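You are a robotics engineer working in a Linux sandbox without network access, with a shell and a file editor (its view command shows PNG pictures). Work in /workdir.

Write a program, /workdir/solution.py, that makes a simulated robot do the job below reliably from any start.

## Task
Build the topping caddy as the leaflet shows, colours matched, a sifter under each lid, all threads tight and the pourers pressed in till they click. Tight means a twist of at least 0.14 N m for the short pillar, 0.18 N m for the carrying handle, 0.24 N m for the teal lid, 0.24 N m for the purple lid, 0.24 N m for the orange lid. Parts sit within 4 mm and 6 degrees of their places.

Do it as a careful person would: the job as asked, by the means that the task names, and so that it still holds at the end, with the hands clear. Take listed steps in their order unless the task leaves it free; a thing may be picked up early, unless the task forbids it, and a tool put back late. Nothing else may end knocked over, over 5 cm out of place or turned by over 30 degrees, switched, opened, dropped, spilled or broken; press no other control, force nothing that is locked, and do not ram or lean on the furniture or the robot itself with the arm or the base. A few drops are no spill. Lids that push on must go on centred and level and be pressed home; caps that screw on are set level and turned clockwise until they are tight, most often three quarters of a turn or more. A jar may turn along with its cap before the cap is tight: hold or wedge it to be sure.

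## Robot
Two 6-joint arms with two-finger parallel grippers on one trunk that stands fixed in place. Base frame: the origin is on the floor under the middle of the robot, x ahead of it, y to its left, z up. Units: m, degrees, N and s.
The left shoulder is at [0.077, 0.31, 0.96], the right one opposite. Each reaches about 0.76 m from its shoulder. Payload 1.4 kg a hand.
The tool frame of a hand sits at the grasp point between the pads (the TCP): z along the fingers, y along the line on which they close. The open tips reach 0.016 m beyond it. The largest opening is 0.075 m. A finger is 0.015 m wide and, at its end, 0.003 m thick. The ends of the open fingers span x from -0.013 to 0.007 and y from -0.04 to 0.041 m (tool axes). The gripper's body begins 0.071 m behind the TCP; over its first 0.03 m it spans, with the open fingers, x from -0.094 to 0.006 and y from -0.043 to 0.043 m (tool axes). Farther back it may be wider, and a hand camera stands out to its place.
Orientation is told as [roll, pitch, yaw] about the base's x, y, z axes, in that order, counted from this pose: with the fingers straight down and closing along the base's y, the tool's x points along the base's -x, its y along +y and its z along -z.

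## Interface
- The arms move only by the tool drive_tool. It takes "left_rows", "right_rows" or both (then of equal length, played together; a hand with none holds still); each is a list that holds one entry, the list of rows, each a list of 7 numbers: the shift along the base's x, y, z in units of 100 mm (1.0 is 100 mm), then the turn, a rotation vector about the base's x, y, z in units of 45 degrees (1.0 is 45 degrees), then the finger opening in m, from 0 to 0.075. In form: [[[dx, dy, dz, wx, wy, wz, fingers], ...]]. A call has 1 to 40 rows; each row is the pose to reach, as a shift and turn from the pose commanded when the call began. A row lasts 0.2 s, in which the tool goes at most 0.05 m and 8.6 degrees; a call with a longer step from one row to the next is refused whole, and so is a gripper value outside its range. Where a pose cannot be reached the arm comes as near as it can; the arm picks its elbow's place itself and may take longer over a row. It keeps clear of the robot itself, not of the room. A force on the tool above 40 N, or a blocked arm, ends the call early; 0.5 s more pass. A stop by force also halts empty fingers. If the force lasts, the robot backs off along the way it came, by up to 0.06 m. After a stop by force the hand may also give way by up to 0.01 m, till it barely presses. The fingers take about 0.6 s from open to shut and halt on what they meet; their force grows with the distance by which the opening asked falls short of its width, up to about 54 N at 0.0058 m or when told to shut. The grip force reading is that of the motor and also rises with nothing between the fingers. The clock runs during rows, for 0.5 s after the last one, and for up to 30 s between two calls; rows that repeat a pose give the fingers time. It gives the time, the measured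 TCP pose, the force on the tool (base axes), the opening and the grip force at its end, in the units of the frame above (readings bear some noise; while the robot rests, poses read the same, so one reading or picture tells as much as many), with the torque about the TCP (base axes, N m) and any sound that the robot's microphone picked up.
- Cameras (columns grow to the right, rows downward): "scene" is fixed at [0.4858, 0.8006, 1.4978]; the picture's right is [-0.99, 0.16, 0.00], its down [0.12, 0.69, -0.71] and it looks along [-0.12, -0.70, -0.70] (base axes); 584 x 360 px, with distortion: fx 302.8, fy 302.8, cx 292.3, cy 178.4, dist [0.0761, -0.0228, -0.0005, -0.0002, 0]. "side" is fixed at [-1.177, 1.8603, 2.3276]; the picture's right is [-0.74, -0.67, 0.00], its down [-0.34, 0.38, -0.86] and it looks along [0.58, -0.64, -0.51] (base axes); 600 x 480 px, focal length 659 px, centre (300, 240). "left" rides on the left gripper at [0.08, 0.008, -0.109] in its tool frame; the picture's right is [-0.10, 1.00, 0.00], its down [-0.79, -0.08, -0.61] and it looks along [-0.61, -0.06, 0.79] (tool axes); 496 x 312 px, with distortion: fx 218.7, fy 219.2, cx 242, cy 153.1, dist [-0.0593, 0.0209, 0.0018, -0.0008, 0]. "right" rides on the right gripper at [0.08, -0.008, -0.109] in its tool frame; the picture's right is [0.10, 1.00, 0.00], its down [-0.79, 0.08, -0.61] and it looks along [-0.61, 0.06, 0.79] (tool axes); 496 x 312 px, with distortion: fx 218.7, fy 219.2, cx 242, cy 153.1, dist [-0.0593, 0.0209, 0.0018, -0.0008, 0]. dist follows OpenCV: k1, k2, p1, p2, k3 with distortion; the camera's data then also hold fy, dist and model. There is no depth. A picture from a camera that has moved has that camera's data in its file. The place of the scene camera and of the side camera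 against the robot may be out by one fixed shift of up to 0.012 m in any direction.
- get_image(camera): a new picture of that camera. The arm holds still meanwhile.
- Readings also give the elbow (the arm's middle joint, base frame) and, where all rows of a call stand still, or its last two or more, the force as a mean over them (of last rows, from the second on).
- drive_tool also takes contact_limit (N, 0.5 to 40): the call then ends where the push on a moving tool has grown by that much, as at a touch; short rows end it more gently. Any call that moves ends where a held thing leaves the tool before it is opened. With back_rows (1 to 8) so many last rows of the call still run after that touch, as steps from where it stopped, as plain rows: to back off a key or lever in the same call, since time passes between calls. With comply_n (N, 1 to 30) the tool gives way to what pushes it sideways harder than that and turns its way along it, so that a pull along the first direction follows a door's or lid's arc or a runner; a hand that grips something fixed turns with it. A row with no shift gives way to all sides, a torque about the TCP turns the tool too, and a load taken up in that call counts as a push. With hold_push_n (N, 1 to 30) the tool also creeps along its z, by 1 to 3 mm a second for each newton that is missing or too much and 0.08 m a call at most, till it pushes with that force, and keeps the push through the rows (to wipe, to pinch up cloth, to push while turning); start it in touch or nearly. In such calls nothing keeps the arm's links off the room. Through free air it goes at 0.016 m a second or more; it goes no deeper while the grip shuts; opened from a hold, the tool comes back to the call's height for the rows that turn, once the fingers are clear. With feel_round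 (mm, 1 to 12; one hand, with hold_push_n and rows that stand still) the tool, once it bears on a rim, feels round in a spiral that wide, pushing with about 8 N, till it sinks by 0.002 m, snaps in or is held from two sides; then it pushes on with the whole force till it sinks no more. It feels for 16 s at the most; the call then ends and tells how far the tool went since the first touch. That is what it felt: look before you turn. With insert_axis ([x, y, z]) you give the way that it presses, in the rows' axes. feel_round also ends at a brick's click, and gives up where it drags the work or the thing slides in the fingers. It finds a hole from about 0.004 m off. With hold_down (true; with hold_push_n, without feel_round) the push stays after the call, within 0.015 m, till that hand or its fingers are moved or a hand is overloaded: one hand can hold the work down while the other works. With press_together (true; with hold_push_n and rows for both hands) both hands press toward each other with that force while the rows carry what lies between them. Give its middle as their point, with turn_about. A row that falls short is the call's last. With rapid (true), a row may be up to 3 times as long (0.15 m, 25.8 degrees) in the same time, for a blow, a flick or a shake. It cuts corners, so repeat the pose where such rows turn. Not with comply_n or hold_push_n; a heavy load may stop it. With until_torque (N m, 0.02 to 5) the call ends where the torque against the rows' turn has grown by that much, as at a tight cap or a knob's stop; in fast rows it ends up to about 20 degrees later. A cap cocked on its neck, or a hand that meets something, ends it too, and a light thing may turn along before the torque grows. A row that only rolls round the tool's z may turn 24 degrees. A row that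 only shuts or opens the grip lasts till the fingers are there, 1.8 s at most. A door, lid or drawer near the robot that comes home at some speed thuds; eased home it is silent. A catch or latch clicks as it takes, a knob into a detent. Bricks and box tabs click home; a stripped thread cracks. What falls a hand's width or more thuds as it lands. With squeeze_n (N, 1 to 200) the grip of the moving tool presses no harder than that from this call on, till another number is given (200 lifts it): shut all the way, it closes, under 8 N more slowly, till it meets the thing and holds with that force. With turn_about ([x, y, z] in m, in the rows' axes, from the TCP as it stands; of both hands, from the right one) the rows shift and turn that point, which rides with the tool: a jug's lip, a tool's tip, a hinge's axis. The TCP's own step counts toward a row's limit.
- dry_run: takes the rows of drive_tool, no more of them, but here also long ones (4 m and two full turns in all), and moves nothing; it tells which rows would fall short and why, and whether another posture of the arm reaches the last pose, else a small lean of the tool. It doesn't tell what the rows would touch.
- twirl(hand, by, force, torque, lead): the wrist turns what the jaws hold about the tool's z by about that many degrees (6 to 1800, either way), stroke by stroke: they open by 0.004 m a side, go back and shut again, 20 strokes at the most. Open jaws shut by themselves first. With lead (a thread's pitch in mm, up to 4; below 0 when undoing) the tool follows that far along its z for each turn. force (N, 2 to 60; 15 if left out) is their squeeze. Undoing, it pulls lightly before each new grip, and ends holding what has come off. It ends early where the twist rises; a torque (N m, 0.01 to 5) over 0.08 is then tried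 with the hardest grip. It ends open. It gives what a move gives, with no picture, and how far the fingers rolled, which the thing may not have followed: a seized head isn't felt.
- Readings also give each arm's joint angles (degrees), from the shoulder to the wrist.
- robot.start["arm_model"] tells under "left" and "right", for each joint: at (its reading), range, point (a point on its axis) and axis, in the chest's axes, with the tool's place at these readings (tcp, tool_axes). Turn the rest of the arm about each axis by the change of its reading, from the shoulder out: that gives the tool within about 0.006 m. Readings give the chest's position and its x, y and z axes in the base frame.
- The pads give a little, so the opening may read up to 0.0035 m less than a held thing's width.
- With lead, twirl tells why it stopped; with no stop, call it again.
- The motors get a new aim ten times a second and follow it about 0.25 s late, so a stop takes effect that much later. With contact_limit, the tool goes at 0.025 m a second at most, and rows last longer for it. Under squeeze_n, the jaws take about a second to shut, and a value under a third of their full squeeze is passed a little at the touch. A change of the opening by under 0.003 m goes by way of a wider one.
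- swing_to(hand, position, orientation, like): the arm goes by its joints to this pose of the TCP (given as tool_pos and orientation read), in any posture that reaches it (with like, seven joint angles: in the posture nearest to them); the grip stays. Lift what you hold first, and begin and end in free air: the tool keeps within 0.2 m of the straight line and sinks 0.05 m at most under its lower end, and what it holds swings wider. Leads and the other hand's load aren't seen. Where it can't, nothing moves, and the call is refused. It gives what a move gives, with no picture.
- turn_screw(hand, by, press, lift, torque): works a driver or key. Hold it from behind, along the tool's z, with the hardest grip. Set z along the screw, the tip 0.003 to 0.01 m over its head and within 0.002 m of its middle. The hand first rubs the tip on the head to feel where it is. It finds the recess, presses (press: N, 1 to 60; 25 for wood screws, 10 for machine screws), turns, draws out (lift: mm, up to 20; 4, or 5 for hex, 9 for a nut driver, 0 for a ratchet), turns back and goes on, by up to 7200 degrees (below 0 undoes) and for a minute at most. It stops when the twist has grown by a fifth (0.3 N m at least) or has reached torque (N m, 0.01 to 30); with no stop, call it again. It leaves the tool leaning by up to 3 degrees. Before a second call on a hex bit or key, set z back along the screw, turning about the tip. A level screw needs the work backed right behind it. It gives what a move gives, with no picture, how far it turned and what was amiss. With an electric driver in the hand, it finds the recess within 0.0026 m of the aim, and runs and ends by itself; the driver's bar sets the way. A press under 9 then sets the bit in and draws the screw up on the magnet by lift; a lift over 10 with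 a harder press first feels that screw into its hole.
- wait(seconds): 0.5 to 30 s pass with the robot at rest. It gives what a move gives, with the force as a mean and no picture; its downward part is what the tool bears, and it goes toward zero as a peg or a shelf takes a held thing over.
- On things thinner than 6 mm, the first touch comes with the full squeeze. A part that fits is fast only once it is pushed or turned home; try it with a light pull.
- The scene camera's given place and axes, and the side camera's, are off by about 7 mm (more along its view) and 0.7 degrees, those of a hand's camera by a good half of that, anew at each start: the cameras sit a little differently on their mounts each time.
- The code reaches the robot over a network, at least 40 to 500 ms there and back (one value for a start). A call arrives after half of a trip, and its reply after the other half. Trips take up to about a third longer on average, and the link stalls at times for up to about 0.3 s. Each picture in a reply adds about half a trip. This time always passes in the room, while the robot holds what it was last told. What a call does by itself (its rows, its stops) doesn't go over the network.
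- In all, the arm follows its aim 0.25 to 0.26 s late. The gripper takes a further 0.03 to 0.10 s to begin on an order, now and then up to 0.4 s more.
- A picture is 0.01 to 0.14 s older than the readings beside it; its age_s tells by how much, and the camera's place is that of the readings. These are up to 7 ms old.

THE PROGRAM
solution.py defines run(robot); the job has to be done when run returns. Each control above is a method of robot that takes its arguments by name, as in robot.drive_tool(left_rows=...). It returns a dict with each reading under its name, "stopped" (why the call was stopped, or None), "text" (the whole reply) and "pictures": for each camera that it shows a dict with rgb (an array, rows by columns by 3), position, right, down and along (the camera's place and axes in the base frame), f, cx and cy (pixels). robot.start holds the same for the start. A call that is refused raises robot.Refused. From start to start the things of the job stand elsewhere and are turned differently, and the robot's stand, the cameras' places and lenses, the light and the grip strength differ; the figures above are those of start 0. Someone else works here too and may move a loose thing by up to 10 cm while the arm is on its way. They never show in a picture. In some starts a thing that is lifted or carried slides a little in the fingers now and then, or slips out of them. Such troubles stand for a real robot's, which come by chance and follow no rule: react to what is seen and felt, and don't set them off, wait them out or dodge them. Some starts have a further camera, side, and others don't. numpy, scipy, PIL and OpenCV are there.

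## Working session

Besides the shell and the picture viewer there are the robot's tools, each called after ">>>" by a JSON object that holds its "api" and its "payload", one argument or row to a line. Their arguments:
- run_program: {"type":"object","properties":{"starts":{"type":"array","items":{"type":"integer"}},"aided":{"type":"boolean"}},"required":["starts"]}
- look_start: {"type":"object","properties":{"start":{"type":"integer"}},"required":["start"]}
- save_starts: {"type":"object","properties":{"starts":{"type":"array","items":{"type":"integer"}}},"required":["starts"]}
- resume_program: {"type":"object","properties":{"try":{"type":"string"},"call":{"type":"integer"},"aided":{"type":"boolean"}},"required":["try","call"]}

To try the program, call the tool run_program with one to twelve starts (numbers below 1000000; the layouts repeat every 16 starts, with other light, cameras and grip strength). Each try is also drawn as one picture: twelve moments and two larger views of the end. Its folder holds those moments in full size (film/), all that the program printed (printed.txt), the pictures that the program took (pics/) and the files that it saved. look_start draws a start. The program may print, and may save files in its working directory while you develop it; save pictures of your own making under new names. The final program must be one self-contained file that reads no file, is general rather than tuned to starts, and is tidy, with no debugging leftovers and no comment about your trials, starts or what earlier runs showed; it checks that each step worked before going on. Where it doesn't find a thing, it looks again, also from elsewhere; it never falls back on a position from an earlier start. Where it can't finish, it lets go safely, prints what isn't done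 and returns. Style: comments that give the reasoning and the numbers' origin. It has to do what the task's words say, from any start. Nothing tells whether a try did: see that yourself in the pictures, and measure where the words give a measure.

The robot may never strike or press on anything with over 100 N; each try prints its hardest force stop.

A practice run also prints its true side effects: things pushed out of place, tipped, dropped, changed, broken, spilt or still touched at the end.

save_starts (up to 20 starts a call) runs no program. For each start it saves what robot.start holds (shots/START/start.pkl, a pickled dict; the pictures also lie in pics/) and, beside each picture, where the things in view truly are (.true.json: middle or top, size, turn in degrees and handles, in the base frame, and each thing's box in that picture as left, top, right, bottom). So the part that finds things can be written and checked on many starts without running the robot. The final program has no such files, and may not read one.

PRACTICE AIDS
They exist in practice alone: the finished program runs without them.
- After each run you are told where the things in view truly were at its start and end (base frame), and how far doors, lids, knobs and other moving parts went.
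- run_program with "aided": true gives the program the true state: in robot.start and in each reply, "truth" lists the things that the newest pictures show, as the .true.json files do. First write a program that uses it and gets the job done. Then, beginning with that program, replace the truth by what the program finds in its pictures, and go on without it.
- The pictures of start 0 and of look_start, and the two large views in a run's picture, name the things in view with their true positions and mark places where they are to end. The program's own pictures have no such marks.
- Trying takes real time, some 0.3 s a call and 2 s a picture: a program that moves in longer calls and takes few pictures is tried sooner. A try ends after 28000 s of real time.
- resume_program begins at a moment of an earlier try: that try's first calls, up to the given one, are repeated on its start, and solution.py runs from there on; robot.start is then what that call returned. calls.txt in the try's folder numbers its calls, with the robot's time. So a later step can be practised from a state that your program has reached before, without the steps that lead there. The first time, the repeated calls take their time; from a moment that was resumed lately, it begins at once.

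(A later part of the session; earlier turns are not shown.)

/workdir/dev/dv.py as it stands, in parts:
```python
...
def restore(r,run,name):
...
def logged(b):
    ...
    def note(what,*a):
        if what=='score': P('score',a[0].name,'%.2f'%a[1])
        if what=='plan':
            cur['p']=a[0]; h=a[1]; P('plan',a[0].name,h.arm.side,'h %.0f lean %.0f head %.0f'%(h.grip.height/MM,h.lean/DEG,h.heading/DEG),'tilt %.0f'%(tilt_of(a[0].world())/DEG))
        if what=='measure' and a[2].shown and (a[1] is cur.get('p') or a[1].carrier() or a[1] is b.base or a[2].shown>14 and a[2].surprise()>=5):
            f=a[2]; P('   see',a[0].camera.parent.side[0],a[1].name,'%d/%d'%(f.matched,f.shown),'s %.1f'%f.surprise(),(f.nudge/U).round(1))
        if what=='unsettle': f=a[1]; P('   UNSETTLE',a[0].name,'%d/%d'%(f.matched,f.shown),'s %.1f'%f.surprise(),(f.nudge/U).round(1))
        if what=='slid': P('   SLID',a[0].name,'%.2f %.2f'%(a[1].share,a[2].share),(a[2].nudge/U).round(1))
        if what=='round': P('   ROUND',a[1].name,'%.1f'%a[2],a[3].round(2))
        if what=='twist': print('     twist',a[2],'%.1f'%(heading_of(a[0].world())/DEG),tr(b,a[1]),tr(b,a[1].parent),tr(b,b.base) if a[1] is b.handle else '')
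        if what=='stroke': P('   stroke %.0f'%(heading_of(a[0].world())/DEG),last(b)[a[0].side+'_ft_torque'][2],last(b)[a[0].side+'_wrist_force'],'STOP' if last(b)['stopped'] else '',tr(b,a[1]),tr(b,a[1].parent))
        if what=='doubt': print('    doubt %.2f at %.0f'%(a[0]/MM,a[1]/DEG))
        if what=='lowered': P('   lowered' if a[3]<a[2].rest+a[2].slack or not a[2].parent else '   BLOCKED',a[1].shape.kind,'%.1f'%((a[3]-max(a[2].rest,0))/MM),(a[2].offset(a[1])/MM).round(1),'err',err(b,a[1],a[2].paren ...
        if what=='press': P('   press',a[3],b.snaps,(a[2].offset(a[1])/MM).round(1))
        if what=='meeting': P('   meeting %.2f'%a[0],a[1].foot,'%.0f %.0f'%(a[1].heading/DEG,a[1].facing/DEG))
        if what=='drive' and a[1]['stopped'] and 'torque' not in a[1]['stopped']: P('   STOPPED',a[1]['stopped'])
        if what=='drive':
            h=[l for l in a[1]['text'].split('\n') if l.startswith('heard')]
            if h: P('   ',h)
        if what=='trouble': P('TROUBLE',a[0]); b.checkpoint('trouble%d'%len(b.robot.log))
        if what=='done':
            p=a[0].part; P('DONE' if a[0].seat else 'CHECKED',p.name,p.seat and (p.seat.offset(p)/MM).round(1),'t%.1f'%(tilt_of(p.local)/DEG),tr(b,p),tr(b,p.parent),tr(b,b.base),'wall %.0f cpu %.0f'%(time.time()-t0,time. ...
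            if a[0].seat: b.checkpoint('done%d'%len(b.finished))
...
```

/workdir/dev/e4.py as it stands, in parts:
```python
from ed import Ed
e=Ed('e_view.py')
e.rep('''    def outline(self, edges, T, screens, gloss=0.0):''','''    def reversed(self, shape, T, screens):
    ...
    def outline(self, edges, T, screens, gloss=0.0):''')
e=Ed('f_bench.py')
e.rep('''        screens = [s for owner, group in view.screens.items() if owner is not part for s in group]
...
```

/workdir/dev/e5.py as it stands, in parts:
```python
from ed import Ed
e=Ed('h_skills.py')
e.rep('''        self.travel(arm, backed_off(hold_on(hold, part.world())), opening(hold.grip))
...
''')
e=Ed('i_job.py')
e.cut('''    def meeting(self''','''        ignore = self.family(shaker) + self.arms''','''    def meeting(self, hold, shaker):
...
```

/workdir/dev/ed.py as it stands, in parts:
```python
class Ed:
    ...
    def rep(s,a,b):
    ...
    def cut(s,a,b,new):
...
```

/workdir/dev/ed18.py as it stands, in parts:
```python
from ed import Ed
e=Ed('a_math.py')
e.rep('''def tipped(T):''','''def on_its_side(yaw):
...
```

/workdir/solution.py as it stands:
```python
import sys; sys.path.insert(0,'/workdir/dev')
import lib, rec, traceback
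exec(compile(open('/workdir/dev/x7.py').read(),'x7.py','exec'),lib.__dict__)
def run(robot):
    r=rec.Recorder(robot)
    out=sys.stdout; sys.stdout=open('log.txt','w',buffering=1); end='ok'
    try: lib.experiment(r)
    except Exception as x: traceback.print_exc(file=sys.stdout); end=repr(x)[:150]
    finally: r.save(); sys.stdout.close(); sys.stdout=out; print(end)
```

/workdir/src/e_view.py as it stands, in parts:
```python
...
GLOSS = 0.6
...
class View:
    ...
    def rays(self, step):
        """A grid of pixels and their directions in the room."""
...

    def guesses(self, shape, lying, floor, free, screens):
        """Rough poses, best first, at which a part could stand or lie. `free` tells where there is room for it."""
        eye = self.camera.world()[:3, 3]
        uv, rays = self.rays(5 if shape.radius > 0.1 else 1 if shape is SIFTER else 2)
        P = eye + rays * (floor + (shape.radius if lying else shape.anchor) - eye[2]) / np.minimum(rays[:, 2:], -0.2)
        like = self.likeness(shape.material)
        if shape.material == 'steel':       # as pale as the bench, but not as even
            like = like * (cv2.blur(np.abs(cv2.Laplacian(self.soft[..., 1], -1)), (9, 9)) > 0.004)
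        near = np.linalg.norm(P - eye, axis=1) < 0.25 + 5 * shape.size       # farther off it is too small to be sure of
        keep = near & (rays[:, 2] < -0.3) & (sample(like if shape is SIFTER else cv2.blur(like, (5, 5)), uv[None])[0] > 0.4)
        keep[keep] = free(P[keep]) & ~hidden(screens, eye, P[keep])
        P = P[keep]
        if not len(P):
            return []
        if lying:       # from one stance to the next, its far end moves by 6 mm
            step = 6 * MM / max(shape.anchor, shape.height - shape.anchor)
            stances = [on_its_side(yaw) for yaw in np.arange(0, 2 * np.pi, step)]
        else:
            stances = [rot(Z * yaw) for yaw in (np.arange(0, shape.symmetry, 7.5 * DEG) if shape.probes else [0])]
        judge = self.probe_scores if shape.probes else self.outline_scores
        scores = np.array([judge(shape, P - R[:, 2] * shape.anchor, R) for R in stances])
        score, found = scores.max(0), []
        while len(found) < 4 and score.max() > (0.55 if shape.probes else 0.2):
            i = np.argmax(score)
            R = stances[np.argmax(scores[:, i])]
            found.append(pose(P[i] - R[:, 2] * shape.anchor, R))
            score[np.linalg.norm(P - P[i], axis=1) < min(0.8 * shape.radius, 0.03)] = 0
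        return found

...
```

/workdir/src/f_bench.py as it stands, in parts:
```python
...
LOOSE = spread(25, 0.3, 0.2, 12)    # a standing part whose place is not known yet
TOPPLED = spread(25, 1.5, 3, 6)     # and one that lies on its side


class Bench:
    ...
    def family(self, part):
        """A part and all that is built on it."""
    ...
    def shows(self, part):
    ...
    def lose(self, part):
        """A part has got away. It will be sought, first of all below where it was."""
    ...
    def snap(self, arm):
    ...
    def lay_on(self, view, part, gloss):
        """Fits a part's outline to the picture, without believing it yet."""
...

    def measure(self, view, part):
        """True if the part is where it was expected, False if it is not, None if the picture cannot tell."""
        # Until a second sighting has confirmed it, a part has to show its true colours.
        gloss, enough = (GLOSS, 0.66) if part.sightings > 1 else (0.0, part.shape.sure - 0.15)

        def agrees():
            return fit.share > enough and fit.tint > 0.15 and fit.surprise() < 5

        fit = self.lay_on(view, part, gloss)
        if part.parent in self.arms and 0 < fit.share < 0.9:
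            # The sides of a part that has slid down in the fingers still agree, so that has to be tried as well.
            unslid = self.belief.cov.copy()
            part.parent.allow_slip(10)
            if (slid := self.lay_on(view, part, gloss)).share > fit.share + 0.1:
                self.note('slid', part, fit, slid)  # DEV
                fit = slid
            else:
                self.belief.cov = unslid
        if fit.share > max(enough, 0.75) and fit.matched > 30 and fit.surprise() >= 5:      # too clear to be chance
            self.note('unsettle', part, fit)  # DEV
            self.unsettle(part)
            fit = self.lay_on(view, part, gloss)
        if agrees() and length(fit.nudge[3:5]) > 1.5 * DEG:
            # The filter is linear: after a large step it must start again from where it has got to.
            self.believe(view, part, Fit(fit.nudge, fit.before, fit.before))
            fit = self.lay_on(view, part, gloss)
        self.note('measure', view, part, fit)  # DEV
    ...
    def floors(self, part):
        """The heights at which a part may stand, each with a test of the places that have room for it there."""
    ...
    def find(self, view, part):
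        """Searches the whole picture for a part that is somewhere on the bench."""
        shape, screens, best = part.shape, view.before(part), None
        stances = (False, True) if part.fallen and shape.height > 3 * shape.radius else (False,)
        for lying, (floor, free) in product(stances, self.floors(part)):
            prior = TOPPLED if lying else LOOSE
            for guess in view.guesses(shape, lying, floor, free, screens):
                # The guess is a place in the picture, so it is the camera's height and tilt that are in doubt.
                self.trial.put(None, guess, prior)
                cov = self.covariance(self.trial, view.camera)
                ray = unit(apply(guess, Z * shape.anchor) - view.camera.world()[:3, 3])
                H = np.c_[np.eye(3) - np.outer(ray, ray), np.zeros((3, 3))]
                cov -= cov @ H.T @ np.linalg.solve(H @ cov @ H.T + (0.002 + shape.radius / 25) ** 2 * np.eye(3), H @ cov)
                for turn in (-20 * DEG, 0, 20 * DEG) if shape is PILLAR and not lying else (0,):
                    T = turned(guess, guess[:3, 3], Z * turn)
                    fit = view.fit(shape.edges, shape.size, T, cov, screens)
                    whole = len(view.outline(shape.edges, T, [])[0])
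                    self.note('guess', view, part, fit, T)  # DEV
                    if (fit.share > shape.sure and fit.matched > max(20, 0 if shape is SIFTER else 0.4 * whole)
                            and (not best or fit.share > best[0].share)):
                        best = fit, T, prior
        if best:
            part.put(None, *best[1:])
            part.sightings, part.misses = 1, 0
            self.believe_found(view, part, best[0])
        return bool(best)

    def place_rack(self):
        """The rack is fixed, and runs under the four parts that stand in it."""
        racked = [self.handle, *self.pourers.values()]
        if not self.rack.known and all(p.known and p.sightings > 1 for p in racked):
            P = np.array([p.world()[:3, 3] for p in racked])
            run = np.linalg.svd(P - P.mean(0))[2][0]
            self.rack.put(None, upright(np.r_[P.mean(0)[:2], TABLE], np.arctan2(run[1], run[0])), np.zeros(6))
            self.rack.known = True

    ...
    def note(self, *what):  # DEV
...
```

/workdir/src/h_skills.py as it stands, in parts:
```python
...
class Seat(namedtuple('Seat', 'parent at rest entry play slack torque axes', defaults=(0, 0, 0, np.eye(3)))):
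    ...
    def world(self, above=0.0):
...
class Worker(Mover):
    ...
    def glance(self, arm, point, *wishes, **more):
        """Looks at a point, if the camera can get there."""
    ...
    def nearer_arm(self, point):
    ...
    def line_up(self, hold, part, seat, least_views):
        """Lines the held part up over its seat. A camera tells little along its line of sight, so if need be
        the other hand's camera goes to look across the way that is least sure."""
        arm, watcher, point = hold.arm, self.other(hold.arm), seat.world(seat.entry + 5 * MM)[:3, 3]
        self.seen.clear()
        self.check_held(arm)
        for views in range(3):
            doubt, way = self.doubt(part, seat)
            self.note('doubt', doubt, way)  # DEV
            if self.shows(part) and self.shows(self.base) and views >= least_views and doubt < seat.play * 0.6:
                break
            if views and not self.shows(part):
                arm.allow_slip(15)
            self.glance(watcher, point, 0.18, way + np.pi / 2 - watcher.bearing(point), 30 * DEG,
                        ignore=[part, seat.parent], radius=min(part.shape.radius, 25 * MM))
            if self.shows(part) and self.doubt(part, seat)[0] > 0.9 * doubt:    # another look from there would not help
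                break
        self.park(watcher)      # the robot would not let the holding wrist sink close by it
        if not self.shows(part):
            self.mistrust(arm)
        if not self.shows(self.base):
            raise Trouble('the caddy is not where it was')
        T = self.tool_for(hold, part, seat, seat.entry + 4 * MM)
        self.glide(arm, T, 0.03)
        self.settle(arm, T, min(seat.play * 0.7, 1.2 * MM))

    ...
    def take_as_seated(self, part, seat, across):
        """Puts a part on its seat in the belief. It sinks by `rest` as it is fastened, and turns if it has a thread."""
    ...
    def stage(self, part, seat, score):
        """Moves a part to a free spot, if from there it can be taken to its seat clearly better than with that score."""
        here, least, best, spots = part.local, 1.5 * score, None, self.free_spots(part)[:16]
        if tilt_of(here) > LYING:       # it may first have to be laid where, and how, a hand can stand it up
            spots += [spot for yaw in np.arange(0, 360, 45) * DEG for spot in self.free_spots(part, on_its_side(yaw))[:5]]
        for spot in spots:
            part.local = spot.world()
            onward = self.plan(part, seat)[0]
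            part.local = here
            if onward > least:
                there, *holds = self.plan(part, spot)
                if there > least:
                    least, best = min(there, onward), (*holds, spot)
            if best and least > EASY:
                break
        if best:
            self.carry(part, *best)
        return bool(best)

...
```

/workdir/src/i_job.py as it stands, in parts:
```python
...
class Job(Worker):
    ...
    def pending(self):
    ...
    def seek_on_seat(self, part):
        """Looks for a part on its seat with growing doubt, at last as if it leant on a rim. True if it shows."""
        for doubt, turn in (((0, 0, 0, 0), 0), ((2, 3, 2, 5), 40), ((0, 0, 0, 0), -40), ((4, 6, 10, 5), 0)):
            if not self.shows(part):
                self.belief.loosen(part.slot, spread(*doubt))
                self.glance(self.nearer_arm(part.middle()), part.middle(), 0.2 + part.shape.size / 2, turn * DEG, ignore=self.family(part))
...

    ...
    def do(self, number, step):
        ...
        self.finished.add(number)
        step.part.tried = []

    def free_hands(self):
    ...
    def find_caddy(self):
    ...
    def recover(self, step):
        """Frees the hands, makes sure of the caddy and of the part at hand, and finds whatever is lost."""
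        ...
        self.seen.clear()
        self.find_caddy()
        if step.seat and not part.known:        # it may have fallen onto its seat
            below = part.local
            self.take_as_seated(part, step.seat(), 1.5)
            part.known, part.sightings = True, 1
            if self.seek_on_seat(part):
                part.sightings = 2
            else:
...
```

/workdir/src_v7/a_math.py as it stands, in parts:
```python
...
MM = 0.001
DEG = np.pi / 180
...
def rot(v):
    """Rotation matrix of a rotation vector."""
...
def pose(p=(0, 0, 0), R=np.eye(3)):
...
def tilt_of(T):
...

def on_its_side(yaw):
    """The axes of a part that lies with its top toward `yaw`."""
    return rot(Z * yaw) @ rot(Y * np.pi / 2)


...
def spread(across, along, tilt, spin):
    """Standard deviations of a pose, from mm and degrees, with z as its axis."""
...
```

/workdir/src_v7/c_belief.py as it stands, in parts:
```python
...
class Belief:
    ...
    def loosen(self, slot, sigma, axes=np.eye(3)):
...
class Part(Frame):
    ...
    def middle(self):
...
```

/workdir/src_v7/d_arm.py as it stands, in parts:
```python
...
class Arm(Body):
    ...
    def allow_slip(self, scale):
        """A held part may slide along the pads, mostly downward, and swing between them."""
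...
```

View /workdir/runs/040_start55/film.png

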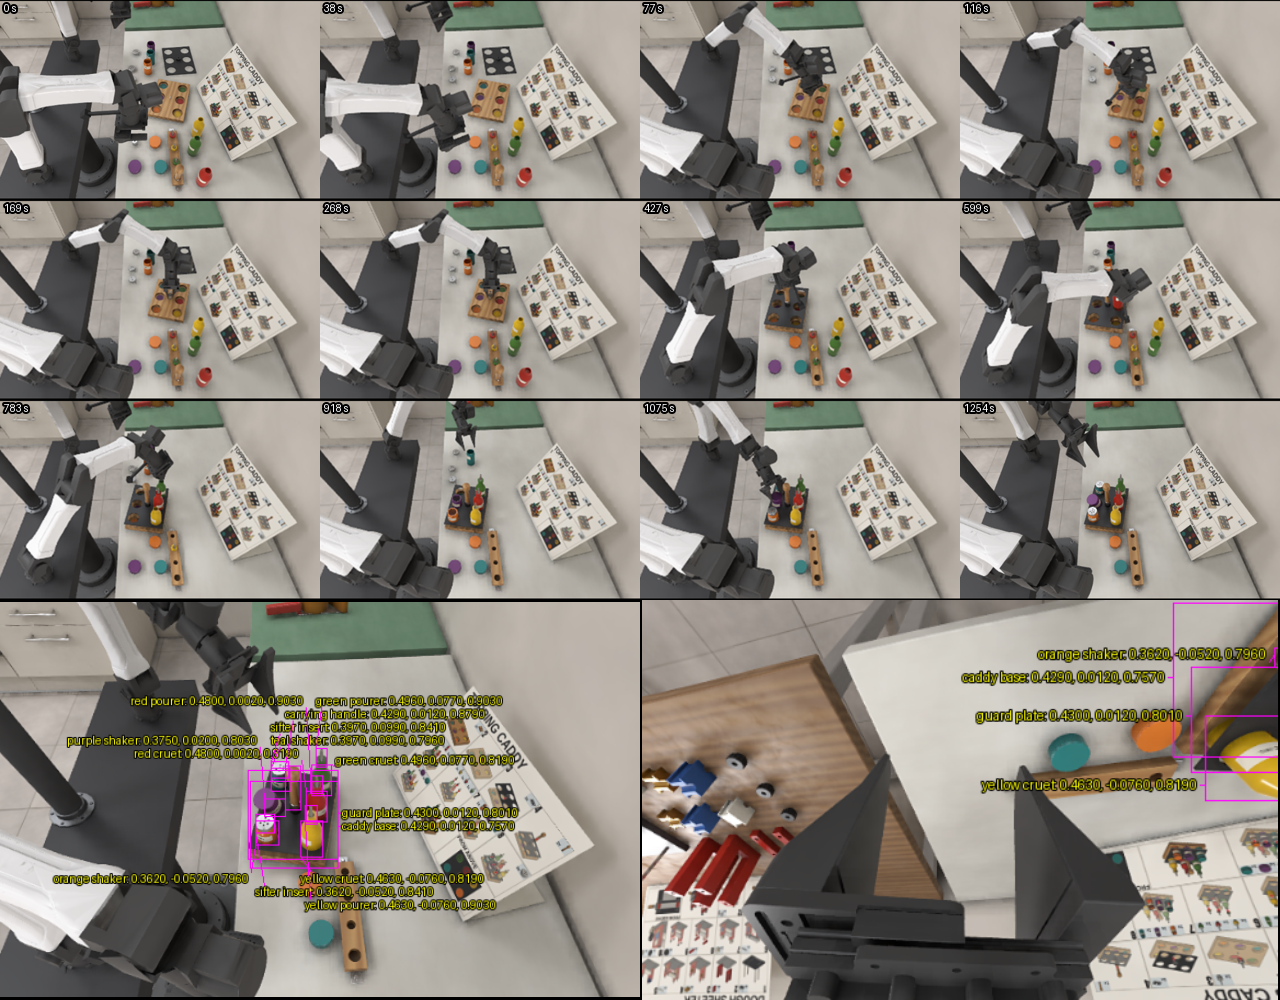

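```bash
cd /workdir/dev; tail -4 ../runs/040_start55/calls.txt; grep -hE "DROP.* (1[0-9]|2[0-9]|3[0-9])$" ../runs/038*/log.txt; grep -A25 "^\[467\] DROP" ../runs/038_start70/log.txt | cut -c1-150; cat > x8.py <<'EOF'
# practice only: recovery of a closed shaker that leans in the plate
def experiment(r):
    b=restore(r,'037_start55','done17')
    for a in b.arms: a.command=a.reading; a.aim=min(a.width,OPEN)
    n,step=b.pending()[0]; b.lose(step.part)
    b.recover(step); print('recovered',step.part.known,step.part.seat is not None,tilt_of(step.part.world())/DEG,err(b,step.part,b.base))
    b.do(*b.pending()[0]); print('done',tr(b,step.part))
EOF
python3 mk.py x8.py
```

```text
611 1250.8 s drive_tool
612 1253.3 s wait
613 1253.4 s get_image
614 1254.4 s drive_tool
[408] DROP teal shaker shaker from [0.4   0.108 0.88 ] -> [381  82 826] -43.0 19
[467] DROP orange shaker shaker from [ 0.352 -0.074  0.877] -> [355 -77 803] -76.0 16
[919] DROP orange shaker closed shaker from [ 0.357 -0.053  0.913] -> [365 -56 803] -51.0 22
[789] DROP purple shaker closed shaker from [ 0.348 -0.016  0.931] -> [369 -23 837] 1.0 21
[224] DROP handle handle from [ 0.541 -0.354  0.917] -> [ 564 -363  812] -80.0 30
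[144] DROP plate plate from [0.51  0.077 0.869] -> [519  91 776] -96.0 13
[467] DROP orange shaker shaker from [ 0.352 -0.074  0.877] -> [355 -77 803] -76.0 16
the orange shaker slipped out of the fingers; trying again
[467] TROUBLE the orange shaker slipped out of the fingers
## checkpoint trouble467 call 467 t=966.7
[473]    see r base 34/92 s 0.9 [ 0.9  0.2 -1.3 -0.1  0.  -0.1]
[475]    see r orange shaker 41/57 s 6.3 [  6.2   1.2 -28.4   0.4  -0.2  -0.6]
[478]    see r orange shaker 37/52 s 6.2 [  9.4  10.7 -29.8   0.5  -0.1  -0.2]
[481]    see r base 24/42 s 0.6 [ 0.1 -0.1  0.7  0.  -0.1  0.1]
[484]    see l base 68/72 s 0.5 [ 0.1 -0.4 -0.4 -0.   0.1  0. ]
[493]    see r base 40/63 s 0.7 [ 0.4  0.7 -0.7  0.  -0.   0.1]
[495]    see r orange shaker 7/78 s 0.9 [-0.1  0.8 -2.2  0.  -0.   0.4]
[498]    see r base 45/70 s 0.6 [-0.2  0.4 -0.6  0.   0.   0. ]
[501]    see l base 37/43 s 1.2 [-0.2  0.2 -0.9  0.  -0.   0.2]
[503]    see l base 48/54 s 1.3 [ 0.3 -1.5 -1.6 -0.1  0.1  0.2]
[510]    see r base 104/127 s 1.3 [ 0.5  0.6 -0.7 -0.1  0.1 -0. ]
[512]    see r base 9/45 s 0.3 [-0.2  0.1 -0.2  0.   0.  -0. ]
[523]    see r base 41/57 s 1.5 [ 0.9  0.9 -1.1 -0.  -0.2  0.1]
[535]    see r base 45/59 s 0.9 [ 0.8  0.9 -0.6 -0.  -0.1  0. ]
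[537]    see r base 42/52 s 0.7 [-0.   0.8  0.2  0.  -0.1  0.1]
[539]    see r base 16/24 s 0.9 [ 0.8  0.  -0.5 -0.  -0.1 -0. ]
[539]    see r orange shaker 27/65 s 4.6 [ 4.7 10.6  0.4  1.3  0.   1.1]
[542]    see r base 68/86 s 1.3 [-0.3  0.5 -1.3  0.1  0.1 -0. ]
[545]    see l base 51/55 s 0.6 [-0.2 -1.1 -0.5 -0.  -0.  -0. ]
[554]    see r base 98/124 s 0.8 [ 0.5  0.1 -0.7 -0.   0.  -0. ]
not found: orange shaker; trying again
[565] TROUBLE not found: orange shaker
```

```bash
cd /workdir/dev; cat > e6.py <<'EOF'
from ed import Ed
e=Ed('a_math.py')
e.rep('''def on_its_side(yaw):
    """The axes of a part that lies with its top toward `yaw`."""
    return rot(Z * yaw) @ rot(Y * np.pi / 2)
''','''def tilted(yaw, tilt=np.pi / 2):
    """The axes of a part that lies, or leans, with its top toward `yaw`."""
    return rot(Z * yaw) @ rot(Y * tilt)
''')
Ed('h_skills.py').rep('on_its_side(yaw)','tilted(yaw)')
e=Ed('e_view.py')
e.rep('''    def guesses(self, shape, lying, floor, free, screens):
        """Rough poses, best first, at which a part could stand or lie. `free` tells where there is room for it."""''','''    def guesses(self, shape, tilt, floor, free, screens):
        """Rough poses, best first, that a part with this tilt could have. `free` tells where there is room for it."""''')
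e.rep('''        P = eye + rays * (floor + (shape.radius if lying else shape.anchor) - eye[2]) / np.minimum(rays[:, 2:], -0.2)
''','''        height = floor + shape.anchor * np.cos(tilt) + shape.radius * np.sin(tilt)
        P = eye + rays * (height - eye[2]) / np.minimum(rays[:, 2:], -0.2)
''')
e.rep('''        if lying:       # from one stance to the next, its far end moves by 6 mm
            step = 6 * MM / max(shape.anchor, shape.height - shape.anchor)
            stances = [on_its_side(yaw) for yaw in np.arange(0, 2 * np.pi, step)]
''','''        if tilt:        # from one stance to the next, its far end moves by 6 mm
            step = 6 * MM / max(shape.anchor, shape.height - shape.anchor) / np.sin(tilt)
            stances = [tilted(yaw, tilt) for yaw in np.arange(0, 2 * np.pi, step)]
''')
e=Ed('f_bench.py')
e.rep('''TOPPLED = spread(25, 1.5, 3, 6)     # and one that lies on its side
''','''# The tilts at which a part is sought, and the doubt for each: it stands, it lies, or something props it up.
STANCES = [(0, LOOSE), (90 * DEG, spread(25, 1.5, 3, 6)), (25 * DEG, spread(25, 8, 8, 8)), (68 * DEG, spread(25, 8, 8, 8))]
''')
e.rep('''        stances = (False, True) if part.fallen and shape.height > 3 * shape.radius else (False,)
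        for lying, (floor, free) in product(stances, self.floors(part)):
            prior = TOPPLED if lying else LOOSE
            for guess in view.guesses(shape, lying, floor, free, screens):
''','''        stances = STANCES if part.fallen and shape.height > 3 * shape.radius else STANCES[:1]
        for (tilt, prior), (floor, free) in product(stances, self.floors(part)):
            propped = 0 < tilt < 90 * DEG
            if best and propped:
                break
            for guess in view.guesses(shape, tilt, floor, free, screens):
''')
e.rep('''if shape is PILLAR and not lying else (0,):''','''if shape is PILLAR and not tilt else (0,):''')
e.rep('''                    if (fit.share > shape.sure and fit.matched >''','''                    if (fit.share > shape.sure + 0.1 * propped and fit.matched >''')
e.rep('''    def place_rack(self):''','''    def find_leaning(self, view, jar):
        """A jar that has fallen into its hole in the plate may lean there, deep in it or only just."""
        seat, doubt, best = jar.seat, spread(2, 5, 4, 5), (0.8, None)
        upright_pose = jar.local
        for yaw, depth in product(np.arange(0, 360, 30) * DEG, (6 * MM, 33 * MM)):
            jar.put(seat.parent, pose(seat.at + Z * seat.entry, tilted(yaw, 19 * DEG)) @ pose(-Z * depth, rot(-Z * yaw)), doubt)
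            fit = self.lay_on(view, jar, GLOSS)
            self.note('guess', view, jar, fit, jar.world())  # DEV
            if fit.matched > 30 and fit.share > best[0]:
                best = fit.share, jar.local
        jar.put(seat.parent, upright_pose if best[1] is None else best[1], doubt)
        if best[1] is not None and self.measure(view, jar):
            self.seen.add(jar)

    def place_rack(self):''')
e=Ed('i_job.py')
e.rep('''            if not self.shows(part):
                self.belief.loosen(part.slot, spread(*doubt))
                self.glance(self.nearer_arm(part.middle()), part.middle(), 0.2 + part.shape.size / 2, turn * DEG, ignore=self.family(part))
''','''            if not self.shows(part):
                self.belief.loosen(part.slot, spread(*doubt))
                arm = self.nearer_arm(part.middle())
                self.glance(arm, part.middle(), 0.2 + part.shape.size / 2, turn * DEG, ignore=self.family(part))
                if not self.shows(part) and part.shape.kind.endswith(('cruet', 'shaker')):
                    self.find_leaning(self.snap(arm), part)
''')
EOF
PYTHONPATH=. python3 e6.py; sed -i 's/on_its_side/tilted/' cov.py cov2.py; grep -E "DROP.* ([1-8][0-9])$" ../runs/038*/log.txt | cut -c9-; sed -i "s/        if what=='unsettle'/        if what=='guess' and a[1].fallen and a[2].share>.6: P('   guess',a[1].name,'%d\/%d'%(a[2].matched,a[2].shown),'tilt %.0f'%(tilt_of(nudged(a[3],a[2].nudge))\/DEG),apply(a[3],a[1].shape.centre))\n        if what=='snag': P('   SNAG',a[1].name,'%.1f'%(a[3]\/MM),'err',err(b,a[1],a[2].parent),'F',last(b)[a[0].side+'_wrist_force'])\n&/" dv.py; python3 mk.py x8.py
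```

```text
038_start65/log.txt:[1401] DROP purple shaker closed shaker from [0.334 0.035 1.022] -> [ 20 107 165] 72.0 88
038_start65/log.txt:[1755] DROP orange shaker closed shaker from [0.329 0.042 1.021] -> [287 -55  25] -12.0 88
038_start67/log.txt:[408] DROP teal shaker shaker from [0.4   0.108 0.88 ] -> [381  82 826] -43.0 19
038_start67/log.txt:[579] DROP purple shaker closed shaker from [ 0.333 -0.072  1.006] -> [397 135  25] -74.0 88
038_start67/log.txt:[1002] DROP teal shaker closed shaker from [0.376 0.073 0.949] -> [447 229 765] -31.0 88
038_start68/log.txt:[319] DROP green cruet cruet from [ 0.542 -0.046  0.945] -> [ 539 -103  784] -92.0 71
038_start68/log.txt:[1046] DROP teal shaker closed shaker from [0.369 0.054 0.965] -> [425 202 765] -25.0 88
038_start69/log.txt:[611] DROP purple shaker closed shaker from [0.33  0.027 1.025] -> [328  -5  25] 141.0 88
038_start70/log.txt:[467] DROP orange shaker shaker from [ 0.352 -0.074  0.877] -> [355 -77 803] -76.0 16
038_start71/log.txt:[919] DROP orange shaker closed shaker from [ 0.357 -0.053  0.913] -> [365 -56 803] -51.0 22
038_start72/log.txt:[789] DROP purple shaker closed shaker from [ 0.348 -0.016  0.931] -> [369 -23 837] 1.0 21
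038_start73/log.txt:[224] DROP handle handle from [ 0.541 -0.354  0.917] -> [ 564 -363  812] -80.0 30
038_start73/log.txt:[1319] DROP teal shaker closed shaker from [0.379 0.044 0.976] -> [321 422  25] 56.0 88
038_start74/log.txt:[50] DROP pillar pillar from [ 0.472 -0.043  0.825] -> [445 -30 777] 21.0 56
038_start75/log.txt:[144] DROP plate plate from [0.51  0.077 0.869] -> [519  91 776] -96.0 13
```

>>> {"api": "resume_program", "payload": {
  "try": "040_start55",
  "call": 614,
  "aided": true
}}

```text
start 55: the program ran to its end; ended at 1281 s after 11 calls; force stops 0; side effects: none; picture: runs/041_start55/film.png
truly, at the start (base frame, m): caddy base middle [0.544, 0.068, 0.757], turned -107.0 degrees; guard plate middle [0.624, 0.365, 0.751], turned -88.0 degrees; green cruet middle [0.617, -0.211, 0.807], turned -108.0 degrees; red cruet middle [0.632, -0.334, 0.807], turned -95.0 degrees; yellow cruet middle [0.647, -0.129, 0.807], turned -108.0 degrees; teal shaker middle [0.458, 0.353, 0.784], turned -95.0 degrees; sifter insert middle [0.349, 0.22, 0.749], turned -73.0 degrees; purple shaker middle [0.463, 0.426, 0.784], turned -75.0 degrees; sifter insert middle [0.345, 0.304, 0.749], turned -67.0 degrees; orange shaker middle [0.438, 0.278, 0.784], turned -52.0 degrees; sifter insert middle [0.37, 0.443, 0.749], turned -28.0 degrees; short pillar middle [0.366, -0.156, 0.768], turned -59.0 degrees; carrying handle middle [0.535, -0.32, 0.813], turned -90.0 degrees; green pourer middle [0.535, -0.26, 0.776], turned -90.0 degrees; red pourer middle [0.535, -0.14, 0.776], turned -90.0 degrees; yellow pourer middle [0.535, -0.2, 0.776], turned -90.0 degrees
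truly, at the end (base frame, m): caddy base middle [0.429, 0.012, 0.757], turned -102.0 degrees; guard plate middle [0.43, 0.012, 0.801], turned -102.0 degrees; green cruet middle [0.496, 0.077, 0.819], turned -35.0 degrees; red cruet middle [0.48, 0.002, 0.819], turned 64.0 degrees; yellow cruet middle [0.463, -0.076, 0.819], turned -95.0 degrees; teal shaker middle [0.397, 0.099, 0.796], turned -55.0 degrees; purple shaker middle [0.375, 0.02, 0.803], turned 22.0 degrees; sifter insert middle [0.397, 0.099, 0.841], turned -98.0 degrees; orange shaker middle [0.362, -0.052, 0.796], turned -55.0 degrees; sifter insert middle [0.362, -0.052, 0.841], turned -101.0 degrees; carrying handle middle [0.429, 0.012, 0.879], turned -34.0 degrees; green pourer middle [0.496, 0.077, 0.903], turned -54.0 degrees; red pourer middle [0.48, 0.002, 0.903], turned -73.0 degrees; yellow pourer middle [0.463, -0.076, 0.903], turned -73.0 degrees; teal lid middle [0.472, -0.272, 0.751], turned -94.0 degrees; purple lid middle [0.364, 0.009, 0.846], turned -33.0 degrees
Trouble('the purple shaker is not where it was')
```

```bash
cd /workdir; cut -c1-170 runs/041_start55/log.txt; ls runs/041_start55/ov; cd dev; python3 - <<'EOF'
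import cv2,glob,numpy as np
f=sorted(glob.glob('/workdir/runs/041_start55/ov/*.jpg')); ims=[cv2.resize(cv2.imread(x),None,fx=.7,fy=.7) for x in f][-4:]
while len(ims)<4: ims.append(ims[0]*0)
cv2.imwrite('/workdir/v/a.png',np.vstack([np.hstack(ims[:2]),np.hstack(ims[2:])]))
EOF
```

```text
[3]    see r base 7/41 s 0.8 [ 1.6 -1.9  0.1 -0.  -0.  -0.3]
[3]    guess purple shaker 64/70 tilt 27 [0.361 0.004 0.852]
[3]    guess purple shaker 66/72 tilt 30 [0.367 0.004 0.852]
[5]    see r base 12/21 s 1.6 [10.9  6.2 -0.4  0.  -0.  -0.9]
[7]    see r base 13/13 s 1.2 [ 0.9 -0.9 -0.  -0.  -0.  -0.1]
recovered True False 30.47337391291862 [-5 9 8]t21
[8] score purple shaker 0.91
[8] plan purple shaker left h 86 lean 52 head -53 tilt 30
[10]    see l base 32/35 s 1.7 [ 1.4  0.3 -0.4  0.1 -0.1 -0.1]
[10]    see l purple shaker 52/101 s 4.2 [-0.6  0.3 -4.6 -0.3 -0.4  0.1]
[11]    see l base 33/38 s 1.2 [ 0.3 -0.1 -0.4  0.1 -0.  -0.1]
[11]    see l purple shaker 44/107 s 0.7 [-3.2  0.9 -0.1 -0.1  0.7 -0.7]
Traceback (most recent call last):
  File "solution.py", line 7, in run
    try: lib.experiment(r)
         ~~~~~~~~~~~~~~^^^
  File "x8.py", line 7, in experiment
    for q in uv:
  File "/workdir/src/i_job.py", line 279, in do
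    hold = self.fit(step)
  File "/workdir/src/i_job.py", line 269, in fit
    self.pick(take, part)
    ~~~~~~~~~^^^^^^^^^^^^
  File "/workdir/src/h_skills.py", line 254, in pick
    self.approach(hold, part)
    ~~~~~~~~~~~~~^^^^^^^^^^^^
  File "/workdir/src/h_skills.py", line 240, in approach
    raise Trouble(f'the {part.name} is not where it was')
lib.Trouble: the purple shaker is not where it was
003.jpg
005.jpg
007.jpg
010.jpg
011.jpg
```

View /workdir/v/a.png

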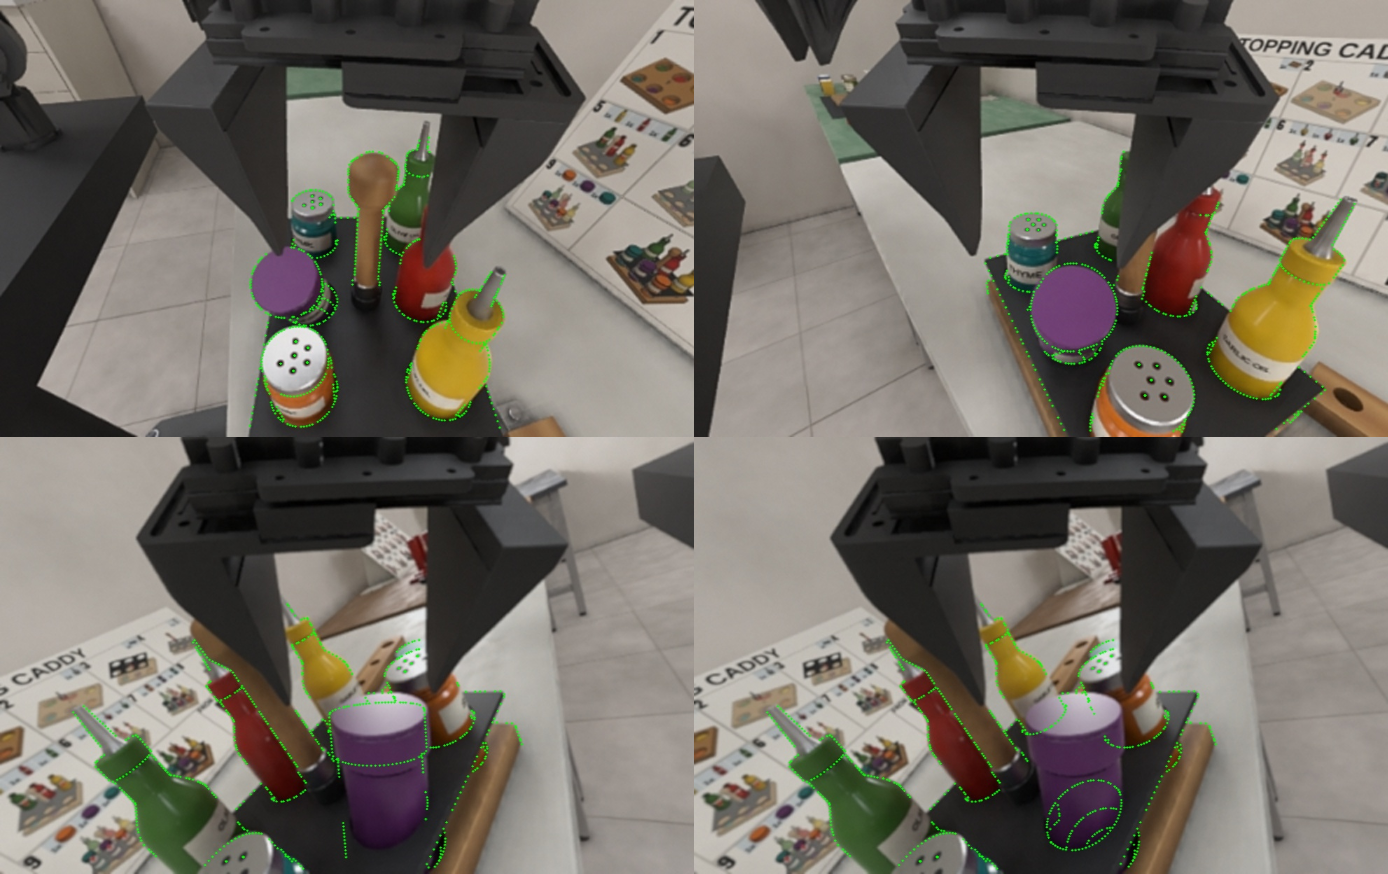

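```bash
cd /workdir/dev; cat > e7.py <<'EOF'
from ed import Ed
e=Ed('i_job.py')
e.rep('''        self.find_caddy()
        if step.seat and not part.known:        # it may have fallen onto its seat
            below = part.local
            self.take_as_seated(part, step.seat(), 1.5)
            part.known, part.sightings = True, 1
            if self.seek_on_seat(part):
''','''        below, fallen = part.local, step.seat and not part.known
        if fallen:      # perhaps onto its seat
            self.take_as_seated(part, step.seat(), 1.5)
            part.known, part.sightings = True, 1
        self.find_caddy()
        if fallen:
            if self.seek_on_seat(part):
''')
e.rep('''"""Looks for a part on its seat with growing doubt, at last as if it leant on a rim. True if it shows."""''','''"""Looks for a part on its seat with growing doubt, and from several sides. True if it shows."""''')
EOF
PYTHONPATH=. python3 e7.py; python3 mk.py x8.py
```

```text
(no output)
```

>>> {"api": "resume_program", "payload": {
  "try": "040_start55",
  "call": 614,
  "aided": true
}}

```text
start 55: the program ran to its end; ended at 1302 s after 22 calls; force stops 0; side effects: cd shaker1 is still touched; cd lid1 is still touched; picture: runs/042_start55/film.png
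truly, at the start (base frame, m): caddy base middle [0.544, 0.068, 0.757], turned -107.0 degrees; guard plate middle [0.624, 0.365, 0.751], turned -88.0 degrees; green cruet middle [0.617, -0.211, 0.807], turned -108.0 degrees; red cruet middle [0.632, -0.334, 0.807], turned -95.0 degrees; yellow cruet middle [0.647, -0.129, 0.807], turned -108.0 degrees; teal shaker middle [0.458, 0.353, 0.784], turned -95.0 degrees; sifter insert middle [0.349, 0.22, 0.749], turned -73.0 degrees; purple shaker middle [0.463, 0.426, 0.784], turned -75.0 degrees; sifter insert middle [0.345, 0.304, 0.749], turned -67.0 degrees; orange shaker middle [0.438, 0.278, 0.784], turned -52.0 degrees; sifter insert middle [0.37, 0.443, 0.749], turned -28.0 degrees; short pillar middle [0.366, -0.156, 0.768], turned -59.0 degrees; carrying handle middle [0.535, -0.32, 0.813], turned -90.0 degrees; green pourer middle [0.535, -0.26, 0.776], turned -90.0 degrees; red pourer middle [0.535, -0.14, 0.776], turned -90.0 degrees; yellow pourer middle [0.535, -0.2, 0.776], turned -90.0 degrees
truly, at the end (base frame, m): caddy base middle [0.429, 0.012, 0.757], turned -102.0 degrees; guard plate middle [0.43, 0.012, 0.801], turned -102.0 degrees; green cruet middle [0.496, 0.077, 0.819], turned -35.0 degrees; red cruet middle [0.48, 0.002, 0.819], turned 64.0 degrees; yellow cruet middle [0.463, -0.076, 0.819], turned -95.0 degrees; teal shaker middle [0.397, 0.099, 0.796], turned -55.0 degrees; purple shaker middle [0.378, 0.031, 0.859], turned 68.0 degrees; sifter insert middle [0.397, 0.099, 0.841], turned -98.0 degrees; orange shaker middle [0.362, -0.052, 0.796], turned -55.0 degrees; sifter insert middle [0.362, -0.052, 0.841], turned -101.0 degrees; short pillar middle [0.429, 0.012, 0.793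], turned 4.0 degrees; carrying handle middle [0.429, 0.012, 0.879], turned -34.0 degrees; green pourer middle [0.496, 0.077, 0.903], turned -54.0 degrees; red pourer middle [0.48, 0.002, 0.903], turned -73.0 degrees; yellow pourer middle [0.463, -0.076, 0.903], turned -73.0 degrees; teal lid middle [0.472, -0.272, 0.751], turned -94.0 degrees
Trouble('the purple shaker has slid in the fingers')
```

```bash
cd /workdir; cut -c1-170 runs/042_start55/log.txt
```

```text
[3]    UNSETTLE purple shaker 52/68 s 8.6 [-8.1 -5.1 -4.7  1.6 -2.2  0.1]
recovered True True 8.659250006767536 [-5 -4 -2]t21
[4] score purple shaker 0.92
[4] plan purple shaker left h 86 lean 52 head -57 tilt 9
[6]    see l purple shaker 49/101 s 3.7 [ 3.   1.9  2.8  2.7 -2.4  2.8]
[17]    SLID purple shaker 0.13 0.30 [ 39.4  -6.5   9.7  -3.2 -19.1  -2.9]
[17]    see l purple shaker 43/143 s 5.4 [ 39.4  -6.5   9.7  -3.2 -19.1  -2.9]
[18]    SLID purple shaker 0.16 0.33 [ 47.9  -8.9  11.1  -4.6 -25.    7.2]
[18]    see l purple shaker 46/141 s 4.0 [ 47.9  -8.9  11.1  -4.6 -25.    7.2]
    doubt 18.99 at 169
    doubt 18.99 at 169
    doubt 26.48 at 169
Traceback (most recent call last):
  File "solution.py", line 7, in run
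    try: lib.experiment(r)
         ~~~~~~~~~~~~~~^^^
  File "x8.py", line 7, in experiment
    for q in uv:
  File "/workdir/src/i_job.py", line 279, in do
    hold = self.fit(step)
  File "/workdir/src/i_job.py", line 272, in fit
    self.insert(hold, part, seat)
    ~~~~~~~~~~~^^^^^^^^^^^^^^^^^^
  File "/workdir/src/h_skills.py", line 364, in insert
    self.line_up(hold, part, seat, attempt > 0)
    ~~~~~~~~~~~~^^^^^^^^^^^^^^^^^^^^^^^^^^^^^^^
  File "/workdir/src/h_skills.py", line 300, in line_up
    self.mistrust(arm)
    ~~~~~~~~~~~~~^^^^^
  File "/workdir/src/g_motion.py", line 202, in mistrust
    raise Trouble(f'the {arm.held.name} has slid in the fingers')
lib.Trouble: the purple shaker has slid in the fingers
```

```bash
cd /workdir/dev; cat > e8.py <<'EOF'
from ed import Ed
e=Ed('f_bench.py')
e.cut('''    def find_leaning(self''','''    def place_rack(self):''','')
e.rep('''    def measure(self, view, part):''','''    def try_slid(self, view, part, fit):
        """The sides of a part that has slid down in the fingers still agree, so that has to be tried as well."""
        unslid = self.belief.cov.copy()
        part.parent.allow_slip(10)
        if (slid := self.lay_on(view, part, GLOSS)).share > fit.share + 0.1:
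            self.note('slid', part, fit, slid)  # DEV
            return slid
        self.belief.cov = unslid
        return fit

    def try_leaning(self, view, jar, fit):
        """A jar that has fallen into its hole in the plate may lean there, deep in it or only just."""
        least, best = max(fit.share + 0.08, 0.75), (fit, jar.local, self.belief.cov.copy())
        for yaw, depth in product(np.arange(0, 360, 30) * DEG, (6 * MM, 33 * MM)):
            T = pose(jar.seat.at + Z * jar.seat.entry, tilted(yaw, 19 * DEG)) @ pose(-Z * depth, rot(-Z * yaw))
            jar.put(self.base, T, spread(2, 5, 4, 5))
            leaning = self.lay_on(view, jar, GLOSS)
            self.note('guess', view, jar, leaning, jar.world())  # DEV
            if leaning.matched > 30 and leaning.share > least:
                least, best = leaning.share, (leaning, T, self.belief.cov.copy())
        fit, jar.local, self.belief.cov = best
        return fit

    def measure(self, view, part):''')
e.cut('''        if part.parent in self.arms and 0 < fit.share < 0.9:''','''        if fit.share > max(enough, 0.75)''','''        if part.parent in self.arms and 0 < fit.share < 0.9:
            fit = self.try_slid(view, part, fit)
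        elif part.fallen and part.parent is self.base and part.shape.kind.endswith(('cruet', 'shaker')) and fit.share < 0.9:
            fit = self.try_leaning(view, part, fit)
''')
e=Ed('i_job.py')
e.rep('''                arm = self.nearer_arm(part.middle())
                self.glance(arm, part.middle(), 0.2 + part.shape.size / 2, turn * DEG, ignore=self.family(part))
                if not self.shows(part) and part.shape.kind.endswith(('cruet', 'shaker')):
                    self.find_leaning(self.snap(arm), part)
''','''                self.glance(self.nearer_arm(part.middle()), part.middle(), 0.2 + part.shape.size / 2, turn * DEG, ignore=self.family(part))
''')
e.rep('''        step.part.tried = []
''','''        step.part.tried, step.part.fallen = [], False
''')
EOF
PYTHONPATH=. python3 e8.py; sed -i "s/    b.do(\*b.pending()\[0\]); print('done',tr(b,step.part))/    while n not in b.finished: b.do(*b.pending()[0]); print('done',tr(b,step.part))/" x8.py; python3 mk.py x8.py
```

```text
(no output)
```

>>> {"api": "resume_program", "payload": {
  "try": "040_start55",
  "call": 614,
  "aided": true
}}

```text
start 55: the program ran to its end; ended at 1391 s after 79 calls; force stops 0; side effects: none; picture: runs/043_start55/film.png
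truly, at the start (base frame, m): caddy base middle [0.544, 0.068, 0.757], turned -107.0 degrees; guard plate middle [0.624, 0.365, 0.751], turned -88.0 degrees; green cruet middle [0.617, -0.211, 0.807], turned -108.0 degrees; red cruet middle [0.632, -0.334, 0.807], turned -95.0 degrees; yellow cruet middle [0.647, -0.129, 0.807], turned -108.0 degrees; teal shaker middle [0.458, 0.353, 0.784], turned -95.0 degrees; sifter insert middle [0.349, 0.22, 0.749], turned -73.0 degrees; purple shaker middle [0.463, 0.426, 0.784], turned -75.0 degrees; sifter insert middle [0.345, 0.304, 0.749], turned -67.0 degrees; orange shaker middle [0.438, 0.278, 0.784], turned -52.0 degrees; sifter insert middle [0.37, 0.443, 0.749], turned -28.0 degrees; short pillar middle [0.366, -0.156, 0.768], turned -59.0 degrees; carrying handle middle [0.535, -0.32, 0.813], turned -90.0 degrees; green pourer middle [0.535, -0.26, 0.776], turned -90.0 degrees; red pourer middle [0.535, -0.14, 0.776], turned -90.0 degrees; yellow pourer middle [0.535, -0.2, 0.776], turned -90.0 degrees
truly, at the end (base frame, m): caddy base middle [0.429, 0.012, 0.757], turned -102.0 degrees; guard plate middle [0.43, 0.012, 0.801], turned -102.0 degrees; green cruet middle [0.496, 0.077, 0.819], turned -35.0 degrees; red cruet middle [0.48, 0.002, 0.819], turned 64.0 degrees; yellow cruet middle [0.463, -0.076, 0.819], turned -95.0 degrees; teal shaker middle [0.397, 0.099, 0.796], turned -55.0 degrees; purple shaker middle [0.38, 0.023, 0.796], turned 72.0 degrees; sifter insert middle [0.397, 0.099, 0.841], turned -98.0 degrees; orange shaker middle [0.362, -0.052, 0.796], turned -55.0 degrees; sifter insert middle [0.362, -0.052, 0.841], turned -101.0 degrees; carrying handle middle [0.429, 0.012, 0.879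], turned -34.0 degrees; green pourer middle [0.496, 0.077, 0.903], turned -54.0 degrees; red pourer middle [0.48, 0.002, 0.903], turned -73.0 degrees; yellow pourer middle [0.463, -0.076, 0.903], turned -73.0 degrees; teal lid middle [0.472, -0.272, 0.751], turned -94.0 degrees; purple lid middle [0.38, 0.023, 0.842], turned 12.0 degrees
ok
```

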